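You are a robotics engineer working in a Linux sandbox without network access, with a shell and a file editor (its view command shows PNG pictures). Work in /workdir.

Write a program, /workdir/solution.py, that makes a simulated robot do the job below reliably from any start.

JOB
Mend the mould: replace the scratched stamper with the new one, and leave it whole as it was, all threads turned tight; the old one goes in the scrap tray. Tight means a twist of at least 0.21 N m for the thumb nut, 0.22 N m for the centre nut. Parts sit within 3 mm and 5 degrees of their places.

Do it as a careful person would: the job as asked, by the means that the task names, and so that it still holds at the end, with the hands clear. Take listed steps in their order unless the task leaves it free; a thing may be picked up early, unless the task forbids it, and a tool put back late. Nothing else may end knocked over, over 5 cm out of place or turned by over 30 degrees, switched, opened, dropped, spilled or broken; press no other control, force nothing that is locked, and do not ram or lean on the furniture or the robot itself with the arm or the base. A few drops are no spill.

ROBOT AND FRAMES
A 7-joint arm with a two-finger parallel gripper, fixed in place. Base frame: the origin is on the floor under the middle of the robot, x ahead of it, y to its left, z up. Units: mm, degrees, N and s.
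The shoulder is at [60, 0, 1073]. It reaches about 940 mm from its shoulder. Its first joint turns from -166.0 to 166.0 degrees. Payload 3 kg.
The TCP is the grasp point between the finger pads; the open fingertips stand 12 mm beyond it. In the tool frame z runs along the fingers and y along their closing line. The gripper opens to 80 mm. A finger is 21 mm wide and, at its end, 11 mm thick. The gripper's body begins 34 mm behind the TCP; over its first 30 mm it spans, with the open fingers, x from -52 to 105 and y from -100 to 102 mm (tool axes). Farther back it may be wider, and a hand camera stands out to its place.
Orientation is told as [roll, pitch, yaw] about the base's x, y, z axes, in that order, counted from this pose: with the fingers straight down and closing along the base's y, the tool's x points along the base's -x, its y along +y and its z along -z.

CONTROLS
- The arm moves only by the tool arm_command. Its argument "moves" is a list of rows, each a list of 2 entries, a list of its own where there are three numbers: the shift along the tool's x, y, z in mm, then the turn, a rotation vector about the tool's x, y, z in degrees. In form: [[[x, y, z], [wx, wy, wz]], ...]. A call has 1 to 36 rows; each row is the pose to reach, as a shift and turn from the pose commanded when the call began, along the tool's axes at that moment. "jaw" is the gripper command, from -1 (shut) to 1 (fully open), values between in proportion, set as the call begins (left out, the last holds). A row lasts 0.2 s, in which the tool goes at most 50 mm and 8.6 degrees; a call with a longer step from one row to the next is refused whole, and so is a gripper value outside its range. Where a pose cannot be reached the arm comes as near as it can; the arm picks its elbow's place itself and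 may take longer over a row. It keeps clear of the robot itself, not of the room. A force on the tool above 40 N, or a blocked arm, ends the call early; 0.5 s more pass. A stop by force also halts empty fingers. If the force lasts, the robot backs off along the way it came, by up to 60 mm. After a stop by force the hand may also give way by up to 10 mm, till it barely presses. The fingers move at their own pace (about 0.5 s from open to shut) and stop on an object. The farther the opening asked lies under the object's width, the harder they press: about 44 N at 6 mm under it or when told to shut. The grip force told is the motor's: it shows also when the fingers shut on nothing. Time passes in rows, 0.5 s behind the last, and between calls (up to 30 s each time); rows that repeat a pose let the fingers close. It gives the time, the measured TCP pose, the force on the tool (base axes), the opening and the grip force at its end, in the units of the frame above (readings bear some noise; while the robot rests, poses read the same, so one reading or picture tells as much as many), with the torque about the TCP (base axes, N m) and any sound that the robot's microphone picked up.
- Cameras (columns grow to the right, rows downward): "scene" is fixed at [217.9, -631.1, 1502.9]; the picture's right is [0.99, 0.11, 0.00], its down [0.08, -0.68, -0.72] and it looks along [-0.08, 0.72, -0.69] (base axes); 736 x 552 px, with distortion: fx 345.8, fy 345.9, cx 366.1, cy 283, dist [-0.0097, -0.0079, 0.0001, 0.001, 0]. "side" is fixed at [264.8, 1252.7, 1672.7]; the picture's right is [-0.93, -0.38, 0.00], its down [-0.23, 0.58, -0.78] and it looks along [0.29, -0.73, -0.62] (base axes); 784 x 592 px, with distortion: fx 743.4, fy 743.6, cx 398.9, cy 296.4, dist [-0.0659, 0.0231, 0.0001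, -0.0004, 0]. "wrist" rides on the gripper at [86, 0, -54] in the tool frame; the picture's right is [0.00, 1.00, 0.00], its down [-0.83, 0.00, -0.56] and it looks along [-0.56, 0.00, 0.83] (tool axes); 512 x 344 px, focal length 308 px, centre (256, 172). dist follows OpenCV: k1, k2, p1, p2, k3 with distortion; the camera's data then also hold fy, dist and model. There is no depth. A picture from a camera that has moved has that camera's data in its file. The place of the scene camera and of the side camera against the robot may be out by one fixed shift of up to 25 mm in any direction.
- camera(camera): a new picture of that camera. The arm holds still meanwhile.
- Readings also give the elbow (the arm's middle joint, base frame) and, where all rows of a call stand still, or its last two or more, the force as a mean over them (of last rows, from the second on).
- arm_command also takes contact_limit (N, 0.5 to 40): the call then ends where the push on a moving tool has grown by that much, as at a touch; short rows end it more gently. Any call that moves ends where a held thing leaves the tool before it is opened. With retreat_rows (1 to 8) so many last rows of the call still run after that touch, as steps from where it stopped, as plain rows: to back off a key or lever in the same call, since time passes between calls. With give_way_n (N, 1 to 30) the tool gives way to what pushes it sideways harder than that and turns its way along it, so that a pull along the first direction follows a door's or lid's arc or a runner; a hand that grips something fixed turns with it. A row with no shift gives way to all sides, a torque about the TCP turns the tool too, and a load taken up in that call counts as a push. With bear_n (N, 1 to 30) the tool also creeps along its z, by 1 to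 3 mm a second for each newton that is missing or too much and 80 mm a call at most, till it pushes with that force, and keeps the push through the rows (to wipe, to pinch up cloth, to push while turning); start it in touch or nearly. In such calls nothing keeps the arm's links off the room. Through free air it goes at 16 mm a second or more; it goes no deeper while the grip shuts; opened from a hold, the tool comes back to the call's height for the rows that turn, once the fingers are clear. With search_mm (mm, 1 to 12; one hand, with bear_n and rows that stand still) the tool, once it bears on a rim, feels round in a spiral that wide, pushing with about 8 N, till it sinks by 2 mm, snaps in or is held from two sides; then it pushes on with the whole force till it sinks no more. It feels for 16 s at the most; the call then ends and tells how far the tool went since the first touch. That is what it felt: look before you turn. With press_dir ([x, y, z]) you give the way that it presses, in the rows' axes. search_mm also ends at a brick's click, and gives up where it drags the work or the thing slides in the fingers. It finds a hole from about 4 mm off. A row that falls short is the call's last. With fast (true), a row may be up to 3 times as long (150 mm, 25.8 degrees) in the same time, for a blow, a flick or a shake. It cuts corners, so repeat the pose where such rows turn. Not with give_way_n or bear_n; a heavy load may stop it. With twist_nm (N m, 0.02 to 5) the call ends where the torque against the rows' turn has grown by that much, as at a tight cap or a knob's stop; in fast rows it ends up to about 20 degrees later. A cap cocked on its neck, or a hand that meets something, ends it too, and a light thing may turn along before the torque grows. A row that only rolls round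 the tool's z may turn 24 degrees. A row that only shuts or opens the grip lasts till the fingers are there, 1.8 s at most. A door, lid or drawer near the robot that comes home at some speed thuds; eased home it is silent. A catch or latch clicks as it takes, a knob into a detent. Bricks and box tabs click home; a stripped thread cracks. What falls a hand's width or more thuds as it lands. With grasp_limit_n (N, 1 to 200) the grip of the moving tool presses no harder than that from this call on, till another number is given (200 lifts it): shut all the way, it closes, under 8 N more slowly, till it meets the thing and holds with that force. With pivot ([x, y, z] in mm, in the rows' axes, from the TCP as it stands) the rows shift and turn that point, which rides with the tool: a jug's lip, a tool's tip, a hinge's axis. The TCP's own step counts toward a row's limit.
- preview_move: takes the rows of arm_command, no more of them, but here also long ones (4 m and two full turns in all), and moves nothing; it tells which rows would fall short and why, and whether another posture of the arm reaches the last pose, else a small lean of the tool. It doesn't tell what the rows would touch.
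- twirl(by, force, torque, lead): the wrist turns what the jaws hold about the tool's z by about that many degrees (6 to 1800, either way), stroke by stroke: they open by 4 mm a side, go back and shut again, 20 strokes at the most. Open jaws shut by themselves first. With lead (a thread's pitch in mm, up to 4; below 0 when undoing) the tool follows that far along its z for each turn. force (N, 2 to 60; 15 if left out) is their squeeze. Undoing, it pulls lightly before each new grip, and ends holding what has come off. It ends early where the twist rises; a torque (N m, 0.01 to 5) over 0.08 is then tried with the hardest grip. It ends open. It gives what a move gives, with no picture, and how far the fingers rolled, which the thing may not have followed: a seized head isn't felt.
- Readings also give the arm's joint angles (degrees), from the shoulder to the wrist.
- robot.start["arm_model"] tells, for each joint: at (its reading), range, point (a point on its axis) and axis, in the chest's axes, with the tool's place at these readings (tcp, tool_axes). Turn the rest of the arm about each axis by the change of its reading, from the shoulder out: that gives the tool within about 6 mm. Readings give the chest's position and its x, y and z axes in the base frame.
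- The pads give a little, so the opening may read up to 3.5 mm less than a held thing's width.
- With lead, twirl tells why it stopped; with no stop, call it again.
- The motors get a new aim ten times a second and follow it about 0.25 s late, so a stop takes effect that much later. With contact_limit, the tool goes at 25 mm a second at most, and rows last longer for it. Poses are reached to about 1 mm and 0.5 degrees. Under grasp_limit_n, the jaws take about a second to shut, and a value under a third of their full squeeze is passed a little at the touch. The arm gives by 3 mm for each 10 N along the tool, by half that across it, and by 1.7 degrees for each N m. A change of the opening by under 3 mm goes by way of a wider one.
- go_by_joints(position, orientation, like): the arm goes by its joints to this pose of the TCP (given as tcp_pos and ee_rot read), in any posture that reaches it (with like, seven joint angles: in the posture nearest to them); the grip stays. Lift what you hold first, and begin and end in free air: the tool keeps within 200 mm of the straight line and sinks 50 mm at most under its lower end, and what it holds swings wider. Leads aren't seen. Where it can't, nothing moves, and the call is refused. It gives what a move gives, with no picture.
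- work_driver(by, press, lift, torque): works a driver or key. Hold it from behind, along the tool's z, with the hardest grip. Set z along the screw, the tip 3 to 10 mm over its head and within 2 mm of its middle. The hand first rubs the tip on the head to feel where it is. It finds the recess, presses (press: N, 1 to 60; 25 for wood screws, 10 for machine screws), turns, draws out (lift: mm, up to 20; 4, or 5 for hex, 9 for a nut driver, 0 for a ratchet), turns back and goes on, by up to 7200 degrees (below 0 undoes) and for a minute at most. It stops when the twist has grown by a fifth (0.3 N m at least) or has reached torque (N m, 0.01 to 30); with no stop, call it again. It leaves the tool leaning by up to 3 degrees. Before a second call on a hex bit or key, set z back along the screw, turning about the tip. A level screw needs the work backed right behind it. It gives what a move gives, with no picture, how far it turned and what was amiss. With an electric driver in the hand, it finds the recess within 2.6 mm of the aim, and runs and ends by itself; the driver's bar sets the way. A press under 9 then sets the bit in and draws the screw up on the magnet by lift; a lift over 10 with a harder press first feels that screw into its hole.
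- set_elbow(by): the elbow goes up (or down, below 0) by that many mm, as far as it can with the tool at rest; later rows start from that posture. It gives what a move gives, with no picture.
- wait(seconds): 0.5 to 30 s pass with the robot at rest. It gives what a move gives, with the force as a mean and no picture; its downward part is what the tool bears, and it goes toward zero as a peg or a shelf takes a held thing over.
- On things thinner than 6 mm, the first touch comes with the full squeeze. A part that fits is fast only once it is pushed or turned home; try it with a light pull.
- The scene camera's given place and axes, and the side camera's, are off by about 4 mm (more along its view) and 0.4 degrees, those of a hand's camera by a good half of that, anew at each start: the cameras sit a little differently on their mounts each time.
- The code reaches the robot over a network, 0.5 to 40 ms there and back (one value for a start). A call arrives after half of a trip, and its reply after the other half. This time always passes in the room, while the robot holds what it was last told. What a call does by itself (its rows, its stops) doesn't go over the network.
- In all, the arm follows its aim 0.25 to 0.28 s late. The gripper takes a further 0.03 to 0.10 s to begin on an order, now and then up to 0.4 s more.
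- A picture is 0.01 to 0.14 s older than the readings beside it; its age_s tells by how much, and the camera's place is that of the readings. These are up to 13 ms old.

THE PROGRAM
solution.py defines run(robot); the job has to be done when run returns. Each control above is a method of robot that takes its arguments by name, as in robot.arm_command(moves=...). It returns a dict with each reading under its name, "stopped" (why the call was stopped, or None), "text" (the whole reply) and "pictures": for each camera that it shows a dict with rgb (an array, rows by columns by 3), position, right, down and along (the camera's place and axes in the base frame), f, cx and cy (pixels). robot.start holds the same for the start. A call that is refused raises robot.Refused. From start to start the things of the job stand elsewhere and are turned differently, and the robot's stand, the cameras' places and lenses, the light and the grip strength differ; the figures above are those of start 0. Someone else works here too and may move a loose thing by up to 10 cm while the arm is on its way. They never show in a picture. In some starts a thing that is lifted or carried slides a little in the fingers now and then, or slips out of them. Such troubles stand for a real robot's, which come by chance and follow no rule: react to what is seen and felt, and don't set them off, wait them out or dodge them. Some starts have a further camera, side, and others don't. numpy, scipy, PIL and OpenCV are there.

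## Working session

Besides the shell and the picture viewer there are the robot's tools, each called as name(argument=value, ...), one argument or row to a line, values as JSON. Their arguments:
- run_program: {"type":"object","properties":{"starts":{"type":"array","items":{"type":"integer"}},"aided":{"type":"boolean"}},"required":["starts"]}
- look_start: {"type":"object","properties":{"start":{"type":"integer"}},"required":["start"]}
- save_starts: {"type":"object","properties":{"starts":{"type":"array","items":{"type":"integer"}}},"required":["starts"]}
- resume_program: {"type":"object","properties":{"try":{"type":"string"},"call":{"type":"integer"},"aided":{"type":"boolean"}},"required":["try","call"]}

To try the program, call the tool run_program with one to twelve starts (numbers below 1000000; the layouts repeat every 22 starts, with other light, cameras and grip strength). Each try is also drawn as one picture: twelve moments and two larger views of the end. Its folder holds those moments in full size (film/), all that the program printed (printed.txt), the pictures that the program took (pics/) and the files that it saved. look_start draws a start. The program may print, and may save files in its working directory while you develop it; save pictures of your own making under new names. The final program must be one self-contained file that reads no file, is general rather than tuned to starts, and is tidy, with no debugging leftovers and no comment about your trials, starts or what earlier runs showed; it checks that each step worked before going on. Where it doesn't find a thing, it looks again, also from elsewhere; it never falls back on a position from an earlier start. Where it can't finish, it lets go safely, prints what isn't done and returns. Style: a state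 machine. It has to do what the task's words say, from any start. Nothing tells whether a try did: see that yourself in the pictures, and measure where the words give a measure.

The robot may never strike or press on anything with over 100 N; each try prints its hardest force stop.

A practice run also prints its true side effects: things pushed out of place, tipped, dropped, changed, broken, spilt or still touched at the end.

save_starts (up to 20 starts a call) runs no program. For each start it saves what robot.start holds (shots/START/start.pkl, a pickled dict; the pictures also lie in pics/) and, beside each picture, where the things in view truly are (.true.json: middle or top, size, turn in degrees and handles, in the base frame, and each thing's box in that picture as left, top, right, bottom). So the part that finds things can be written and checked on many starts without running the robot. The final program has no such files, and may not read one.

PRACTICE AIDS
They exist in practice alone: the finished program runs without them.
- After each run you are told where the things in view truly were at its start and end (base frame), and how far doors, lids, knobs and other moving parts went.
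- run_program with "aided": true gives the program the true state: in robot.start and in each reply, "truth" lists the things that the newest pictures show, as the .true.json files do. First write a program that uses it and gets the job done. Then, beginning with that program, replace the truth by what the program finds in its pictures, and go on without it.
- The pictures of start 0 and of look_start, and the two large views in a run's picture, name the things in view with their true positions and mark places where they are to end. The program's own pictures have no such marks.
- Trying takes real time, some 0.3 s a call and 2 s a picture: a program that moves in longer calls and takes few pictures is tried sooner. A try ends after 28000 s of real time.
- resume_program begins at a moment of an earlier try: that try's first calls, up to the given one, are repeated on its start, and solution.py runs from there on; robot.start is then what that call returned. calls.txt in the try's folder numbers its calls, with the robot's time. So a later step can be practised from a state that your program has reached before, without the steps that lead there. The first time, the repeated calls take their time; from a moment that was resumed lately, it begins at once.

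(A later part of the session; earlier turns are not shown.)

```bash
cd /workdir; cat src/b_parts.py; cat src/c_vision.py
```

```text
# ---------------------------------------------------------------- the parts

def circle(radius, count, z=0.0, at=(0.0, 0.0)):
    return radius * direction(np.arange(count) * 360.0 / count) + [at[0], at[1], z]


def grid(centre, half, step):
    """Level places in a square round a centre, as rows by columns by 3."""
    ticks = np.arange(-half, half + step / 2, step)
    x, y = np.meshgrid(ticks, ticks, indexing="ij")
    return np.stack([x, y, np.zeros_like(x)], axis=-1) + centre


class Shape:
    """What a camera sees of a rigid thing: its round edges, and spots of known colour.

    A rim is (radius, z, face, wall, centre): face is 1 for a top edge and -1 for a bottom edge;
    wall is 1 for an outer wall, -1 for a wide bore, and 0 for a narrow one that hides its wall.
    """

    def __init__(self, rims, spots):
        points, outward, faces, walls = [], [], [], []
        for radius, z, face, wall, at in rims:
            count = 3 * int(5.4 * np.sqrt(radius))
            points.append(circle(radius, count, z, at))
            outward.append(circle(1.0, count))
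            faces.append(np.full(count, face))
            walls.append(np.full(count, wall))
        self.points, outward = np.vstack(points), np.vstack(outward)
        self.tangents = np.cross(UP, outward)
        self.faces = np.concatenate(faces)[:, None] * UP
        self.walls = np.concatenate(walls)[:, None] * outward
        self.spots = spots

    def moved(self, pos, rot):
        other = copy(self)
        other.points = pos + self.points @ rot.T
        other.tangents, other.faces, other.walls = (v @ rot.T for v in (self.tangents, self.faces, self.walls))
        other.spots = [(colour, pos + spots @ rot.T) for colour, spots in self.spots]
        return other


def top_rims(bore, radius, top, at=(0.0, 0.0), bevel=0.55):
    return [(radius, top - bevel, 1, 1, at), (bore, top, 1, 0, at)]


def bottom_rims(bore, radius, bottom, bevel=0.55):
    return [(radius, bottom + bevel, -1, 1, (0.0, 0.0)), (bore, bottom, -1, 0, (0.0, 0.0))]


def ring_rims(z, face):
    return [(RING_OUTER, z, face, 1, (0.0, 0.0)), (RING_INNER, z, face, -1, (0.0, 0.0))]


def body_spots(colour, radius, *heights):
    return [(colour, np.vstack([circle(radius, 8, z) for z in heights]))]


@dataclass(eq=False)
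class Kind:
    """A kind of part. Its frame has the origin at its middle and z along its axis."""
    name: str
    height: float
    tubes: list         # its solid, as (bore radius, radius, bottom, top)
    shape: Shape
    width: float        # between the fingers
    grip_at: float      # the TCP's height over its middle
    seen_from: float    # the camera's distance for a close look

    def __post_init__(self):
        self.radius = max(tube[1] for tube in self.tubes)
        self.small = self.radius < 30.0
        self.squeeze = FIRM if self.small else HARDEST
        self.surface, self.hull = self.points(1.2), self.points(8.0)

    def points(self, step):
        return np.vstack([circle(r, int(6.3 * r / step) + 1, z) for bore, radius, bottom, top in self.tubes
                          for r in np.linspace(bore, radius, int((radius - bore) / step) + 2)
                          for z in np.linspace(bottom, top, 2 + int((top - bottom) / step) * (r == radius))])


STUD_CIRCLE, STUD_RADIUS, STUD_TOP, CENTRE_STUD_TOP = 104.0, 4.0, 31.0, 25.0    # over the mould's face
STUD_ANGLES = (0.0, 120.0, 240.0)
STUDS = [STUD_CIRCLE * direction(angle) for angle in STUD_ANGLES]
MOULD_RADIUS, MOULD_HEIGHT, BOSS_RADIUS, BOSS_TOP = 118.0, 40.0, 9.5, 10.0
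RING_INNER, RING_OUTER = 87.95, 117.0
RING_MIDDLE = (RING_INNER + RING_OUTER) / 2
TRAY_SIZE, TRAY_RIM, TRAY_FLOOR = (235.0, 225.0), 22.0, 4.0
PITCH = 1.25
HEAD_BOTTOM = -4.0      # where a thumb nut's head ends and its collar begins

THUMB_NUT = Kind("thumb nut", 16.0, [(4.2, 15.0, -8.0, 8.0)],
                 Shape(top_rims(4.3, 14.95, 8.0) + bottom_rims(4.3, 14.95, HEAD_BOTTOM)[:1]
                       + [(radius, -8.0, -1, 0, (0, 0)) for radius in (4.3, 8.7)],
                       body_spots("brass", 12.0, -2.0, 6.0)), 30.0, 5.5, 150.0)
CENTRE_NUT = Kind("centre nut", 16.0, [(4.2, 19.0, -8.0, 8.0)],
                  Shape(top_rims(4.3, 19.0, 8.0) + bottom_rims(4.3, 19.0, -8.0),
                        body_spots("steel", 14.0, 0.0, 8.0)), 38.0, 5.5, 150.0)
WASHER = Kind("washer", 8.0, [(4.5, 12.0, -4.0, 4.0)],
              Shape(top_rims(4.5, 11.95, 4.0) + bottom_rims(4.5, 11.95, -4.0),
                    body_spots("black", 9.0, -2.0, 2.0)), 24.0, 9.5, 150.0)
STAMPER = Kind("stamper", 13.0, [(16.0, 94.0, -6.5, -5.5), (10.3, 16.0, -6.5, 6.5)],
               Shape([(94.05, -5.5, 1, 0, (0, 0))] + top_rims(10.35, 15.95, 6.5, bevel=0.4),
                     [("steel", np.vstack([circle(45.0, 8, -5.5), circle(84.0, 24, -5.5)]))]), 32.0, 8.0, 260.0)
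RING = Kind("clamp ring", 10.0, [(RING_INNER, RING_OUTER, -5.0, 5.0)],
            Shape(ring_rims(4.9, 1) + ring_rims(-4.9, -1), [("blue", circle(RING_MIDDLE, 36, 5.0))]),
            RING_OUTER - RING_INNER, 8.5, 330.0)
HUB = Shape(top_rims(10.35, 15.95, 6.5, bevel=0.4), STAMPER.shape.spots)    # what is seen of a held stamper
COLLAR = Shape([(8.7, -7.6, -1, 1, (0, 0))], [])    # the thumb nut's foot
HOLE_RIMS = [(4.5, 5.0, 1, 0, stud) for stud in STUDS]
HOLES = Shape(HOLE_RIMS, [])
HOLED_RING = Shape(ring_rims(4.9, 1) + ring_rims(-4.9, -1) + HOLE_RIMS, RING.shape.spots)

SEATS = {STAMPER: 6.5, RING: 6.0, WASHER: 15.0, THUMB_NUT: 27.0, CENTRE_NUT: 21.0}     # over the face
WHOLE_MOULD = Shape(
    ring_rims(10.9, 1) + ring_rims(1.0, -1)[1:] + top_rims(4.2, 18.95, 29.0)
    + [rim for stud in STUDS for rim in top_rims(4.2, 14.95, 34.9, stud)],
    [("blue", np.vstack([circle(RING_MIDDLE, 3, 11.0) @ turn_z(a) for a in range(25, 100, 14)])),
     ("brass", np.vstack([circle(9.0, 6, 33.0, stud) for stud in STUDS]))])
MOULD_FROM_AFAR = Shape(ring_rims(11.0, 1) + top_rims(4.2, 19.0, 29.0)[:1],
                        [("blue", circle(RING_MIDDLE, 36, 11.0)), ("steel", circle(60.0, 12, 1.0))])


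class Stage(Enum):
    MOUNTED = "still on the mould"
    LOOSE = "not at its place"
    PARKED = "lying on the bench"
    FITTED = "at its place"
    TIGHT = "turned tight"
    SCRAPPED = "in the scrap tray"


@dataclass(eq=False)
class Part:
    name: str
    kind: Kind
    seat: np.ndarray        # its middle when it is on the mould
    pos: np.ndarray         # where it was last known to be
    rot: np.ndarray
    stage: Stage = Stage.MOUNTED
    flat: bool = True       # known to lie level at that height
    lost: bool = False      # it has fallen and not been seen since

    def surface(self):
        return self.pos + self.kind.surface @ self.rot.T

# ---------------------------------------------------------------- seeing

@lru_cache(maxsize=None)
def hand_points(width, step=4.0):
    """Points on the lower side of the hand in the tool frame: (fingertips, the rest)."""
    def sheet(xs, ys, z, step):
        x, y = np.meshgrid(*[np.linspace(lo, hi, int((hi - lo) / step) + 2) for lo, hi in (xs, ys)])
        half = np.stack([x.ravel(), y.ravel(), np.full(x.size, z)], axis=1)
        return np.vstack([half, half * [1, -1, 1]])

    inner = width / 2
    tips = [sheet((-10.5, 10.5), (inner, inner + out), z, step) for out, z in ((11, 12), (13, 3), (14, -6))]
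    rest = [sheet((-11, 11), (inner + 14, inner + out), z, 2 * step) for out, z in ((21, -14), (28, -24))]
    rest += [sheet((x, x), (0, np.interp(x, (-54, -36, 36, 108), (45, 102, 102, 22))),
                   np.interp(x, (-54, -24, 24, 108), (-40, -34, -34, -44)), 2 * step)
             for x in np.linspace(-54, 108, 19)]
    rest += [sheet((-48, 48), (0, 48), -105, 2 * step)]
    return np.vstack(tips), np.vstack(rest)


def ramp(value, start, end):
    return np.clip((value - start) / (end - start), 0.0, 1.0)


class View:
    """A picture with its camera, as maps of edges and of the parts' colours.

    bench is the bench top's (brightness, warmth), against which colours are told; hand is the
    tool's (position, rotation, opening) for a picture from the wrist.
    """

    def __init__(self, picture, bench, pos=None, axes=None, hand=None):
        self.picture, self.hand = picture, hand
        self.pos = np.array(picture["position"], float) if pos is None else pos
        self.axes = np.array([picture[k] for k in ("right", "down", "along")]).T if axes is None else axes
        self.focus = np.array([picture["f"], picture.get("fy", picture["f"])])
        self.middle = np.array([picture["cx"], picture["cy"]]) - 0.5
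        self.lens = np.r_[picture.get("dist", []), np.zeros(5)][:5]
        rgb = picture["rgb"].astype(np.float32)
        self.tone = cv2.GaussianBlur(np.sqrt(rgb), (0, 0), 0.7)
        self.clear = np.zeros(rgb.shape[:2], np.float32)
        self.clear[3:-3, 3:-3] = 1.0
        if hand:
            self.mask_fingers(*hand)
        red, green, blue = np.moveaxis(np.log(cv2.GaussianBlur(rgb, (0, 0), 1.0) + 2.0), 2, 0)
        self.light, self.warmth, self.green = np.exp(green), red - blue, green - (red + blue) / 2
        self.colours = self.sort_colours(self.light / bench[0], self.warmth - bench[1], self.green)
        self.fields = {}

    def mask_fingers(self, pos, rot, width):
        outline = [(x, width / 2 + out, z) for x in (-9.0, 9.0)
                   for out, z in ((0, 11), (12, 11), (0, -10), (15, -6), (30, -24), (10, -34), (38, -34))]
        for side in (1, -1):
            self.mask(pos + (np.array(outline) * [1, side, 1]) @ rot.T)

    def mask(self, points):
        """Leaves out the part of the picture that a convex thing hides."""
        hull = cv2.convexHull(np.round(self.project(points)).astype(np.int32))
        cv2.fillConvexPoly(self.clear, hull, 0.0)
        cv2.polylines(self.clear, [hull], True, 0.0, 5)

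    @staticmethod
    def sort_colours(light, warmth, green):
        plain = ramp(abs(green - 0.05), 0.16, 0.10)
        return {"bench": ramp(abs(warmth), 0.19, 0.11) * ramp(light, 0.42, 0.55) * ramp(light, 1.9, 1.6) * plain,
                "steel": ramp(warmth, 0.06, 0.16) * ramp(warmth, 0.72, 0.58) * ramp(light, 0.3, 0.42) * plain,
                "paper": ramp(warmth, 0.08, 0.16) * ramp(warmth, 0.5, 0.42) * ramp(light, 1.15, 1.3) * plain,
                "blue": ramp(warmth, -0.2, -0.36),
                "brass": ramp(warmth, 0.85, 1.15) * ramp(green, 0.1, 0.22) * ramp(green, 1.0, 0.8),
                "red": ramp(warmth, 0.7, 1.0) * ramp(green, -0.1, -0.22),
                "black": ramp(light, 0.52, 0.36) * ramp(warmth, -0.45, -0.3) * ramp(warmth, 1.0, 0.7)}

    def project(self, points):
        local = (points - self.pos) @ self.axes
        ahead = local[..., 2:] > 0.35 * norm(local)[..., None]
        flat = np.where(ahead, local[..., :2] / np.maximum(local[..., 2:], 1e-3), 9.0)
        if self.lens.any():
            k1, k2, p1, p2, k3 = self.lens
            x, y = flat[..., 0], flat[..., 1]
            r2 = np.minimum(x * x + y * y, 2.5)
            scale = 1 + r2 * (k1 + r2 * (k2 + r2 * k3))
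            flat = np.stack([x * scale + 2 * p1 * x * y + p2 * (r2 + 2 * x * x),
                             y * scale + 2 * p2 * x * y + p1 * (r2 + 2 * y * y)], axis=-1)
        return flat * self.focus + self.middle

    @staticmethod
    def read(image, pixels):
        """The nearest pixels' values; outside of the picture, those at its border."""
        rows = np.clip(pixels[..., 1] + 0.5, 0, image.shape[0] - 1).astype(np.intp)
        columns = np.clip(pixels[..., 0] + 0.5, 0, image.shape[1] - 1).astype(np.intp)
        return image[rows, columns]

    def colour_at(self, colour, points):
        """How much these places have a colour, and whether they are in the picture."""
        pixels = self.project(points)
        seen = self.read(self.clear, pixels)
        return self.read(self.colours[colour], pixels) * seen, seen

    def edge_field(self, blur):
        """The edges' strength (0 to 1) and doubled direction as complex numbers."""
        if blur not in self.fields:
            dx, dy = (cv2.Sobel(self.tone, cv2.CV_32F, *order, scale=0.125) for order in ((1, 0), (0, 1)))
            xx, yy, xy = (dx * dx).sum(2), (dy * dy).sum(2), (dx * dy).sum(2)
            field = np.dstack([yy - xx, -2 * xy]) * (self.clear / (xx + yy + 0.05))[..., None]
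            if blur:
                field = cv2.GaussianBlur(field, (0, 0), blur) * np.hypot(1.0, blur / 1.5)
            self.fields[blur] = (field[..., 0] + 1j * field[..., 1]).astype(np.complex64)
        return self.fields[blur]

    def outline(self, shape, pos, rot, every=1):
        """A shape's edges at poses: pixels, directions as complex numbers, and weights.

        An edge against the background counts in full, one between two seen surfaces less.
        """
        points = shape.points[::every]
        eye = np.einsum("...i,...ij->...j", self.pos - pos, rot)
        face, wall = (eye @ side[::every].T > (points * side[::every]).sum(1) for side in (shape.faces, shape.walls))
        weight = np.where(face & wall, 0.35, face | wall)
        pixels, beside = (self.project(pos[..., None, :] + p @ np.swapaxes(rot, -1, -2))
                          for p in (points, points + 0.1 * shape.tangents[::every]))
        along = (beside - pixels) @ [1.0, 1j] + 1e-9
        return pixels, along / abs(along), weight

    def match(self, shape, pos, rot, blur=0.0):
        """How well a shape at poses agrees with the picture: (edges, colours, share in view)."""
        pixels, along, weight = self.outline(shape, pos, rot, every=3)
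        seen = (weight * self.read(self.clear, pixels)).sum(-1)
        edges = (weight * (self.read(self.edge_field(blur), pixels) * np.conj(along) ** 2).real).sum(-1)
        colours = 0.0
        for colour, spots in shape.spots:
            values, spots_seen = self.colour_at(colour, pos[..., None, :] + spots @ np.swapaxes(rot, -1, -2))
            colours = colours + values.sum(-1) / np.maximum(spots_seen.sum(-1), 1.0) / len(shape.spots)
        return edges / np.maximum(seen, 1.0), colours, seen / weight.sum(-1)

    def nearest_edges(self, pixels, normals, reach):
        """The way from pixels along normals to the edge near each, and whether there is one."""
        ticks = np.arange(-reach - 1.0, reach + 1.01, 0.25)
        samples = pixels[:, None] + ticks[:, None] * normals[:, None]
        profile = np.stack([map_coordinates(self.tone[..., k], [samples[..., 1], samples[..., 0]], order=1)
                            for k in range(3)], axis=-1)
        slope, ticks = norm(profile[:, 4:] - profile[:, :-4]), ticks[2:-2]
        peaks = np.zeros_like(slope)
        peaks[:, 1:-1] = slope[:, 1:-1] * (slope[:, 1:-1] >= np.maximum(slope[:, 2:], slope[:, :-2]))
        best = np.argmax(peaks * np.exp(-(ticks / reach) ** 2), axis=1)
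        strength = peaks[np.arange(len(best)), best]
        share = np.clip(slope - 0.7 * strength[:, None], 0.0, None) * (abs(ticks - ticks[best, None]) < 1.1)
        offset = (share * ticks).sum(1) / (share.sum(1) + 1e-9)
        clear = self.read(self.clear, samples[:, 0]) * self.read(self.clear, samples[:, -1])
        return offset, ramp(strength, 0.15, 0.45) * clear


def agreement(views, shape, pos, rot, blur=0.0, needs=0.6):
    """From 0 to 1, how well a shape at poses fits the pictures; needs is the share to be in view."""
    total = shown = 0.0
    for view in views:
        edges, colours, seen = view.match(shape, pos, rot, blur)
        seen = np.minimum(seen / needs, 1.0)
        total = total + seen * (0.35 * edges + 0.25 * colours + 0.4 * edges * colours)
        shown = shown + seen
    return total / np.maximum(shown, 0.5 + 0.5 * len(views))


def peaks(places, scores, count, gap, least):
    """The places, this far apart, with the highest scores, and these scores."""
    found = []
    while len(found) < count and len(scores) and scores.max() > least:
        found.append((places[scores.argmax()], scores.max()))
        scores = np.where(apart(places, found[-1][0]) <= gap, least, scores)
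    return found


def in_batches(measure, places):
    return np.concatenate([measure(batch) for batch in np.array_split(places, len(places) // 1500 + 1)])


def best_places(views, shape, places, count, gap, blur):
    """The places, this far apart, where an upright shape fits best, with their agreement."""
    colour, spots = shape.spots[0]
    tinted = in_batches(lambda batch: sum(view.colour_at(colour, batch[:, None] + spots[::4])[0].mean(1)
                                          for view in views), places)
    places = places[np.argsort(-tinted)[:min(15000, np.count_nonzero(tinted > 0.2))]]
    scores = in_batches(lambda batch: agreement(views, shape, batch, np.eye(3), blur), places)
    return peaks(places, scores, count, gap, 0.15)


def search_pose(views, shape, pos, rot, shift, tilt, needs=0.6, count=600):
    """Looks round a pose for the one that fits best, by drawing ever closer guesses.

    shift (x, y, z) and tilt (about the shape's x, y, z) are how far off the pose may be.
    """
    rng = np.random.default_rng(0)
    spread = np.r_[shift, tilt].astype(float)
    guesses = rng.uniform(-1.0, 1.0, (3 * count, 6)) * spread * rng.uniform(0.3, 1.0, (3 * count, 1))
    guesses[0] = 0.0
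    for blur in (4.0, 4.0, 3.0, 3.0, 2.0, 2.0, 2.0, 1.0, 1.0, 1.0):
        scores = agreement(views, shape, pos + guesses[:, :3], rot @ turn(guesses[:, 3:]), blur, needs)
        best = guesses[np.argsort(-scores)[:count // 15]]
        steps = best[rng.integers(len(best), size=count)] - best[rng.integers(len(best), size=count)]
        steps = steps * rng.uniform(0.1, 0.9, (count, 1)) + rng.normal(0.0, 0.12 * blur, (count, 6))
        guesses = np.clip(np.vstack([best, best[rng.integers(len(best), size=count)] + steps]), -spread, spread)
    return pos + best[0, :3], rot @ turn(best[0, 3:])


def fit_edges(views, shape, poses, spread, reaches=(3.0, 2.0, 1.5, 1.5)):
    """Finds the numbers x for which a shape's edges lie on those in the pictures.

    poses(x) gives the shape's pose for each view; spread is how far each number may be from 0.
    """
    def outlines(x):
        return [view.outline(shape, *pose) for view, pose in zip(views, poses(x * spread))]

    x = np.zeros(len(spread))
    for reach in reaches:
        lines = outlines(x)
        normals = [np.stack([-along.imag, along.real], axis=1) for _, along, _ in lines]
        found = [view.nearest_edges(line[0], normal, reach) for view, line, normal in zip(views, lines, normals)]
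        offset = np.concatenate([f[0] for f in found])
        weight = np.concatenate([f[1] * line[2] ** 2 for f, line in zip(found, lines)])
        slopes = np.stack([np.concatenate([((moved[0] - line[0]) * normal).sum(1) for moved, line, normal
                                           in zip(outlines(x + 1e-3 * unit), lines, normals)]) / 1e-3
                           for unit in np.eye(len(x))], axis=1)
        step = np.zeros(len(x))
        for scale in reach * np.array([1.0, 0.6, 0.4, 0.3, 0.3]):
            robust = weight / (1.0 + ((offset - slopes @ step) / scale) ** 2)
            step = np.linalg.solve(slopes.T @ (robust[:, None] * slopes) + np.eye(len(x)),
                                   slopes.T @ (robust * offset) - x)
        x = x + step
    return x * spread


def fit_pose(views, shape, pos, rot, shift, tilt):
    """Refines a pose that is right to a few pixels; shift and tilt as for search_pose."""
    x = fit_edges(views, shape, lambda x: [(pos + x[:3], rot @ turn(x[3:]))] * len(views),
                  np.r_[shift, tilt] + 1e-3)
    return pos + x[:3], rot @ turn(x[3:])


def find_pose(views, shape, pos, rot, shift, tilt, needs=0.6):
    """The pose of a shape near a guess, and its agreement with the pictures."""
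    starts = (pos, rot), search_pose(views, shape, pos, rot, shift, tilt, needs)
    fits = [fit_pose(views, shape, *start, np.minimum(shift, 5.0), np.minimum(tilt, 5.0)) for start in starts]
    return max(((*fit, float(agreement(views, shape, *fit, 0.0, needs))) for fit in fits), key=lambda fit: fit[2])


def collar_evidence(view, pos, rot):
    """Over 0 if a picture shows a thumb nut's collar where a pose has it in sight, else under 0."""
    pixels, along, weight = view.outline(COLLAR, pos, rot)
    rim, eye = COLLAR.points, (view.pos - pos) @ rot
    if eye[2] > HEAD_BOTTOM:
        passing = rim + (eye - rim) * (HEAD_BOTTOM - rim[:, 2:]) / (eye[2] - rim[:, 2:])
        weight = weight * (norm(passing[:, :2]) > THUMB_NUT.radius + 1.0)
    in_sight = weight * view.read(view.clear, pixels) > 0
    edges = (view.read(view.edge_field(1.0), pixels) * np.conj(along) ** 2).real[in_sight]
    return in_sight.mean() * (np.percentile(edges, 35) - 0.18) if in_sight.any() else 0.0


def tumbled_pose(views, kind, guess):
    """The pose of a part that lies near a place in whatever posture, and its agreement."""
    if kind.small:
        starts = [(np.eye(3), 25.0)] + [(turn(tip * direction(angle)), 30.0) for tip, step in
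                                        ((180.0, 360), (90.0, 45), (45.0, 60), (135.0, 90))
                                        for angle in range(0, 360, step)]
        shift = (14, 14, 22)
    else:
        starts = [(np.eye(3), 6.0)] + [(turn(14.0 * direction(angle)), 13.0) for angle in range(0, 360, 60)]
        shift = (30, 30, 35)
    fits = []
    for rot, tilt in starts:
        fits.append(find_pose(views, kind.shape, guess, rot, shift, (tilt, tilt, 0)))
        if fits[-1][2] > 0.8:
            break
    pos, rot, score = max(fits, key=lambda fit: fit[2])
    if kind is not THUMB_NUT:
        return pos, rot @ FINGERS_DOWN if rot[2, 2] < 0.0 else rot, score
    ends = [(pos, rot, score), find_pose(views, kind.shape, pos + (8.0 + HEAD_BOTTOM) * rot[:, 2],
                                         rot @ FINGERS_DOWN, (3, 3, 3), (8, 8, 0))]
    return max(ends, key=lambda fit: 0.3 * fit[2] + sum(collar_evidence(view, *fit[:2]) for view in views))


def mould_guesses(views):
    """The places within reach that look most like the mould's face, the best first."""
    places = grid(at_height(SHOULDER, 0.0), 900.0, 12.0).reshape(-1, 3)
    places = places[abs(apart(places, SHOULDER) - 620.0) < 280.0]
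    places = np.vstack([places + z * UP for z in np.arange(SHOULDER[2] - 460.0, SHOULDER[2] - 120.0, 20.0)])
    found = [guess for view in views for guess in best_places([view], MOULD_FROM_AFAR, places, 2, 150.0, 2.0)]
    found = [search_pose(views, MOULD_FROM_AFAR, pos, np.eye(3), (60, 60, 50), (0, 0, 0), count=150)[0]
             for pos, _ in found] + [pos for pos, _ in found]
    scores = [sum(agreement([view], MOULD_FROM_AFAR, pos, np.eye(3), 2.0) ** 2 for view in views) for pos in found]
    guesses = []
    for k in np.argsort(scores)[::-1]:
        if scores[k] > 0.1 and all(apart(found[k], other) > 120.0 for other in guesses):
            guesses.append(found[k])
    return guesses


class Eye:
    """The wrist camera, whose seat on the hand is measured against the mould."""

    def __init__(self, robot, arm):
        self.robot, self.arm = robot, arm
        self.bench = (120.0, -0.11)
        picture = robot.start["pictures"].get("wrist") or robot.camera(camera="wrist")["pictures"]["wrist"]
        start = View(picture, self.bench)
        self.offset = arm.rot.T @ (start.pos - arm.pos)
        self.axes = Rotation.from_matrix(arm.rot.T @ start.axes).as_matrix()

    def view(self, picture, hand):
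        pos, rot, _ = hand
        return View(picture, self.bench, pos + rot @ self.offset, rot @ self.axes, hand)

    def again(self, views):
        return [self.view(view.picture, view.hand) for view in views]

    def shoot(self):
        picture = self.robot.camera(camera="wrist")["pictures"]["wrist"]
        return self.view(picture, (self.arm.pos, self.arm.rot, self.arm.width))

    def learn_bench(self, view, places):
        """Takes the bench's colour from places of which most are bare."""
        pixels = view.project(places)[view.colour_at("bench", places)[1] > 0]
        light, warmth = view.read(view.light, pixels), view.read(view.warmth, pixels)
        alike = (abs(warmth - self.bench[1]) < 0.25) & (abs(np.log(light / self.bench[0])) < 0.6)
        if alike.sum() > 10:
            self.bench = (float(np.median(light[alike])), float(np.median(warmth[alike])))

    def aim(self, target, rot, distance):
        """Where the TCP has to be for a target to lie in the middle over the fingers."""
        ray = self.axes @ [0.0, np.sin(np.radians(-7.0)), np.cos(np.radians(-7.0))]
        return target - rot @ (distance * ray + self.offset)

    def calibrate(self, views, pos, rot):
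        """Fits the camera's seat and the mould's pose together, and gives the latter."""
        starts = [find_pose([view], WHOLE_MOULD, pos, rot, (14, 14, 10), (1, 1, 2))[:2] for view in views]

        def poses(x):
            """The mould's pose as each view's uncorrected camera would see it."""
            found = []
            for view, error in zip(views, x[10:].reshape(-1, 6)):
                shift = view.hand[1] @ x[:3] + error[:3]
                back = turn(view.hand[1] @ x[3:6] + error[3:]).T
                found.append((view.pos + back @ (pos + x[6:9] - view.pos - shift), back @ turn_z(x[9]) @ rot))
            return found

        def misfit(x):
            return np.concatenate([x / spread] + [np.r_[(p - p0) / 0.5, turn_vector(r0.T @ r) / 0.5]
                                                  for (p, r), (p0, r0) in zip(poses(x), starts)])

        spread = np.r_[[3.0] * 3, [0.5] * 3, [10.0] * 3, 3.0, ([0.4] * 3 + [0.12] * 3) * len(views)]
        rough = least_squares(misfit, np.zeros(len(spread)), loss="soft_l1", max_nfev=15).x
        rough[10:] = 0.0
        x = rough + fit_edges(views, WHOLE_MOULD, lambda x: poses(rough + x), spread)
        self.offset, self.axes = self.offset + x[:3], turn(x[3:6]) @ self.axes
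        return pos + x[6:9], turn_z(x[9]) @ rot
```

```bash
cd /workdir; cat src/d_bench.py
```

```text
# ---------------------------------------------------------------- the bench

WORK_RANGE = (340.0, 860.0)     # level distances from the shoulder at which things are handled


def disc(radius):
    return cv2.getStructuringElement(cv2.MORPH_ELLIPSE, (2 * radius + 1, 2 * radius + 1))


def blobs(mask, least):
    """The connected areas of a mask that have at least so many cells, the largest first."""
    _, labels, stats, _ = cv2.connectedComponentsWithStats(mask.astype(np.uint8))
    areas = stats[1:, cv2.CC_STAT_AREA]
    return [labels == k + 1 for k in np.argsort(-areas) if areas[k] >= least]


def filled(mask):
    """The convex hull of a mask."""
    hull = np.zeros(mask.shape, np.uint8)
    if mask.any():
        cv2.fillConvexPoly(hull, cv2.convexHull(np.argwhere(mask)[:, ::-1].astype(np.int32)), 1)
    return hull > 0


def grown(mask, cells):
    return cv2.dilate(mask.astype(np.uint8), disc(cells)) > 0


class Map:
    """Square cells over the bench."""

    def __init__(self, centre, half, cell):
        self.cell, self.places = cell, grid(centre, half, cell)
        self.shape = self.places.shape[:2]

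    def index(self, points):
        cells = np.round((points[..., :2] - self.places[0, 0, :2]) / self.cell)
        cells = np.clip(cells, 0, self.shape[0] - 1).astype(np.intp)
        return cells[..., 0], cells[..., 1]

    def depth_within(self, mask):
        return self.cell * cv2.distanceTransform(np.pad(mask, 1).astype(np.uint8), cv2.DIST_L2, 5)[1:-1, 1:-1]

    def box(self, mask):
        """The smallest rectangle round a mask: its middle, its angle and its sides."""
        middle, sides, angle = cv2.minAreaRect(self.places[mask][:, :2].astype(np.float32))
        return np.array([*middle, self.places[0, 0, 2]]), angle, np.array(sides) + self.cell


class Relief:
    """The heights of all that stands on the bench, against which poses of the hand are checked."""

    def __init__(self, cells, heights, blocked):
        self.cells, self.heights, self.blocked = cells, heights, blocked
        self.near, self.wide = cv2.dilate(heights, disc(1)), cv2.dilate(heights, disc(5))

    def gap(self, points, wide=True):
        return (points[..., 2] - (self.wide if wide else self.near)[self.cells.index(points)]).min(-1)

    def afloat(self, points, stray=3):
        """How high a thing's points are over what lies under them, leaving out a stray percentage."""
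        return np.percentile(points[:, 2] - self.heights[self.cells.index(points)], stray)

    def admits(self, pos, rot, opening):
        """Whether the hand can be at a pose, with its fingertips close to things."""
        tips, rest = hand_points(opening)
        return (reachable(pos, rot) and self.gap(pos + tips @ rot.T, wide=False) > 0.6
                and self.gap(pos + rest @ rot.T) > 4.0 and not self.is_blocked(pos, rot))

    def is_blocked(self, pos, rot):
        return any(apart(pos, p) < 10.0 and np.trace(r.T @ rot) > 2.6 for p, r in self.blocked)


class Bench:
    """What is known of the bench: where it is bare, and what stands on it."""

    def __init__(self, face, rot):
        self.face, self.rot = face, rot
        self.level = face[2] - MOULD_HEIGHT
        self.coarse = Map(at_height(face, self.level), 800.0, 4.0)
        self.fine = Map(at_height(face, self.level), 800.0, 1.5)
        self.steepness = np.zeros(self.coarse.shape)    # of the best view so far
        self.looks = {name: np.zeros(self.coarse.shape, bool) for name in ("bench", "red", "paper", "steel")}
        self.ever_bare = np.zeros(self.coarse.shape, bool)
        self.fixed = np.full(self.fine.shape, self.level, np.float32)
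        self.taken = np.zeros(self.coarse.shape, bool)
        self.tray = None
        self.blocked = deque(maxlen=3)      # the latest poses that the hand did not get to
        self.stand(face, MOULD_RADIUS + 5.0, self.level + 14.0)
        self.stand(face, MOULD_RADIUS, face[2])
        self.stand(face, BOSS_RADIUS, face[2] + BOSS_TOP)
        self.stand(face, STUD_RADIUS, face[2] + CENTRE_STUD_TOP)
        for stud in STUDS:
            self.stand(face + rot @ stud, STUD_RADIUS, face[2] + STUD_TOP)

    def stand(self, centre, radius, top):
        inside = apart(self.fine.places, centre) <= radius
        self.fixed[inside] = np.maximum(self.fixed[inside], top)

    def note(self, view):
        """Takes a picture into the map, where it looks down more steeply than the others."""
        places = self.coarse.places
        steepness = (view.pos[2] - self.level) / norm(places - view.pos)
        bare, seen = view.colour_at("bench", places)
        self.ever_bare |= bare > 0.5
        better = (seen > 0) & (steepness > np.maximum(self.steepness, 0.5))
        self.steepness[better] = steepness[better]
        for name, mask in self.looks.items():
            mask[better] = view.colour_at(name, places[better])[0] > 0.5

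    def bare(self):
        """The bare bench top that is joined to the mould."""
        mask = cv2.morphologyEx(self.looks["bench"].astype(np.uint8), cv2.MORPH_CLOSE, disc(1))
        mask = cv2.morphologyEx(mask, cv2.MORPH_OPEN, disc(3)) > 0
        joined = mask | (apart(self.coarse.places, self.face) < MOULD_RADIUS + 40.0)
        return mask & blobs(joined, 1)[0]

    def top(self):
        """The bench top with what stands on it."""
        return filled(self.bare())

    def strike_out(self, place):
        """Notes that nothing is to be put at a place."""
        self.taken[self.coarse.index(place)] = True

    def renew(self, view, centre):
        """Notes what has come to lie round a place since the bench was mapped."""
        places = self.coarse.places
        bare, seen = view.colour_at("bench", places)
        things = cv2.morphologyEx((bare < 0.2).astype(np.uint8), cv2.MORPH_OPEN, disc(1)) > 0
        near = (seen > 0) & (apart(places, centre) < 210.0)
        self.taken[near] = (things & self.bare())[near]

    def unseen_place(self, tried):
        """The middle of the largest patch within reach where the bench may go on unseen."""
        places = self.coarse.places
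        out = apart(places, SHOULDER)
        things = grown(self.looks["red"] | self.looks["steel"], 1) & grown(self.bare(), 40)
        wanted = grown(self.bare() | things, 2) & (self.steepness == 0)
        wanted &= (out > WORK_RANGE[0]) & (out < WORK_RANGE[1] + 40.0) & (apart(places, self.face) < 680.0)
        for place in tried:
            wanted &= apart(places, place) > 110.0
        amount = cv2.blur(wanted.astype(np.float32), (61, 61), borderType=cv2.BORDER_CONSTANT) * 61 ** 2 * wanted
        return places[np.unravel_index(amount.argmax(), amount.shape)] if amount.max() > 30 else None

    def add_fixtures(self, stamper):
        """Enters the mould's lugs and nipples, and paper cards as wedges that lean away from it."""
        places, off_mould = self.coarse.places, apart(self.coarse.places, self.face)
        loose = self.looks["red"] | (apart(places, stamper.pos) < stamper.kind.radius + 12.0)
        fittings = ~self.ever_bare & ~loose & (self.steepness > 0) & (off_mould < MOULD_RADIUS + 34.0)
        fittings = cv2.morphologyEx(fittings.astype(np.uint8), cv2.MORPH_OPEN, disc(2)) > 0
        heights = np.where(fittings & (off_mould > MOULD_RADIUS + 8.0), 20.0, 0.0)
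        paper = self.looks["paper"] & ~loose & (off_mould > MOULD_RADIUS + 12.0)
        paper = cv2.morphologyEx(paper.astype(np.uint8), cv2.MORPH_CLOSE, disc(4))
        for card in blobs(cv2.morphologyEx(paper, cv2.MORPH_OPEN, disc(3)), 500):
            area = filled(card)
            foot = places[area][off_mould[area].argsort()[:20]].mean(0)
            back = at_height(foot - self.face, 0.0) / apart(foot, self.face)
            wedge = np.clip(1.8 * ((places - foot) @ back + 6.0), 0.0, 280.0)
            heights = np.maximum(heights, wedge * grown(area, 2))
        self.fixed = np.maximum(self.fixed, self.level + heights[self.coarse.index(self.fine.places)],
                                dtype=np.float32)

    def open_places(self, places, margin):
        """Those of some places that lie on or near the bench top, in reach and off the card."""
        card = (self.fixed[self.fine.index(places)] > self.level + 45.0) & (apart(places, self.face) > MOULD_RADIUS)
        return places[grown(self.top(), int(margin / self.coarse.cell))[self.coarse.index(places)] & ~card
                      & (apart(places, SHOULDER) < WORK_RANGE[1] + 80.0)]

    def in_mould(self, points):
        """How deep points lie in the mould's body."""
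        return np.minimum(MOULD_RADIUS - apart(points, self.face), self.face[2] - points[:, 2])

    def in_tray(self, places):
        """How far places lie inside of the tray's outline."""
        middle, angle, sides = self.tray
        return (sides / 2 - abs((places - middle) @ turn_z(angle))[..., :2]).min(-1)

    def relief(self, parts):
        heights = self.fixed.copy()
        if self.tray:
            cells = self.fine.index(grid(self.tray[0], 180.0, 1.0))
            inside = self.in_tray(self.fine.places[cells])
            tray = np.select([inside > 12.0, inside > -6.0], [TRAY_FLOOR, TRAY_RIM], 0.0)
            heights[cells] = np.maximum(heights[cells], self.level + tray)
        for part in parts:
            points = part.surface()
            np.maximum.at(heights, self.fine.index(points), points[:, 2].astype(np.float32))
        return Relief(self.fine, heights, self.blocked)

    def room(self, parts, kept_free=()):
        """For each cell, how far it is to the nearest thing, and to the bench's edge."""
        places, inside = self.coarse.places, self.coarse.depth_within(self.top())
        taken = (~self.bare() | (self.fixed[self.fine.index(places)] > self.level + 1.0)) & (inside > 20.0)
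        taken |= grown(self.taken, 1)
        if self.tray:
            taken |= self.in_tray(places) > 0.0
        for part in parts:
            off = apart(places, part.pos)
            taken |= (off < part.kind.radius) & ((off > RING_INNER) | (part.kind is not RING))
        for centre, radius in kept_free:
            taken |= apart(places, centre) < radius
        return self.coarse.depth_within(~taken), inside
```

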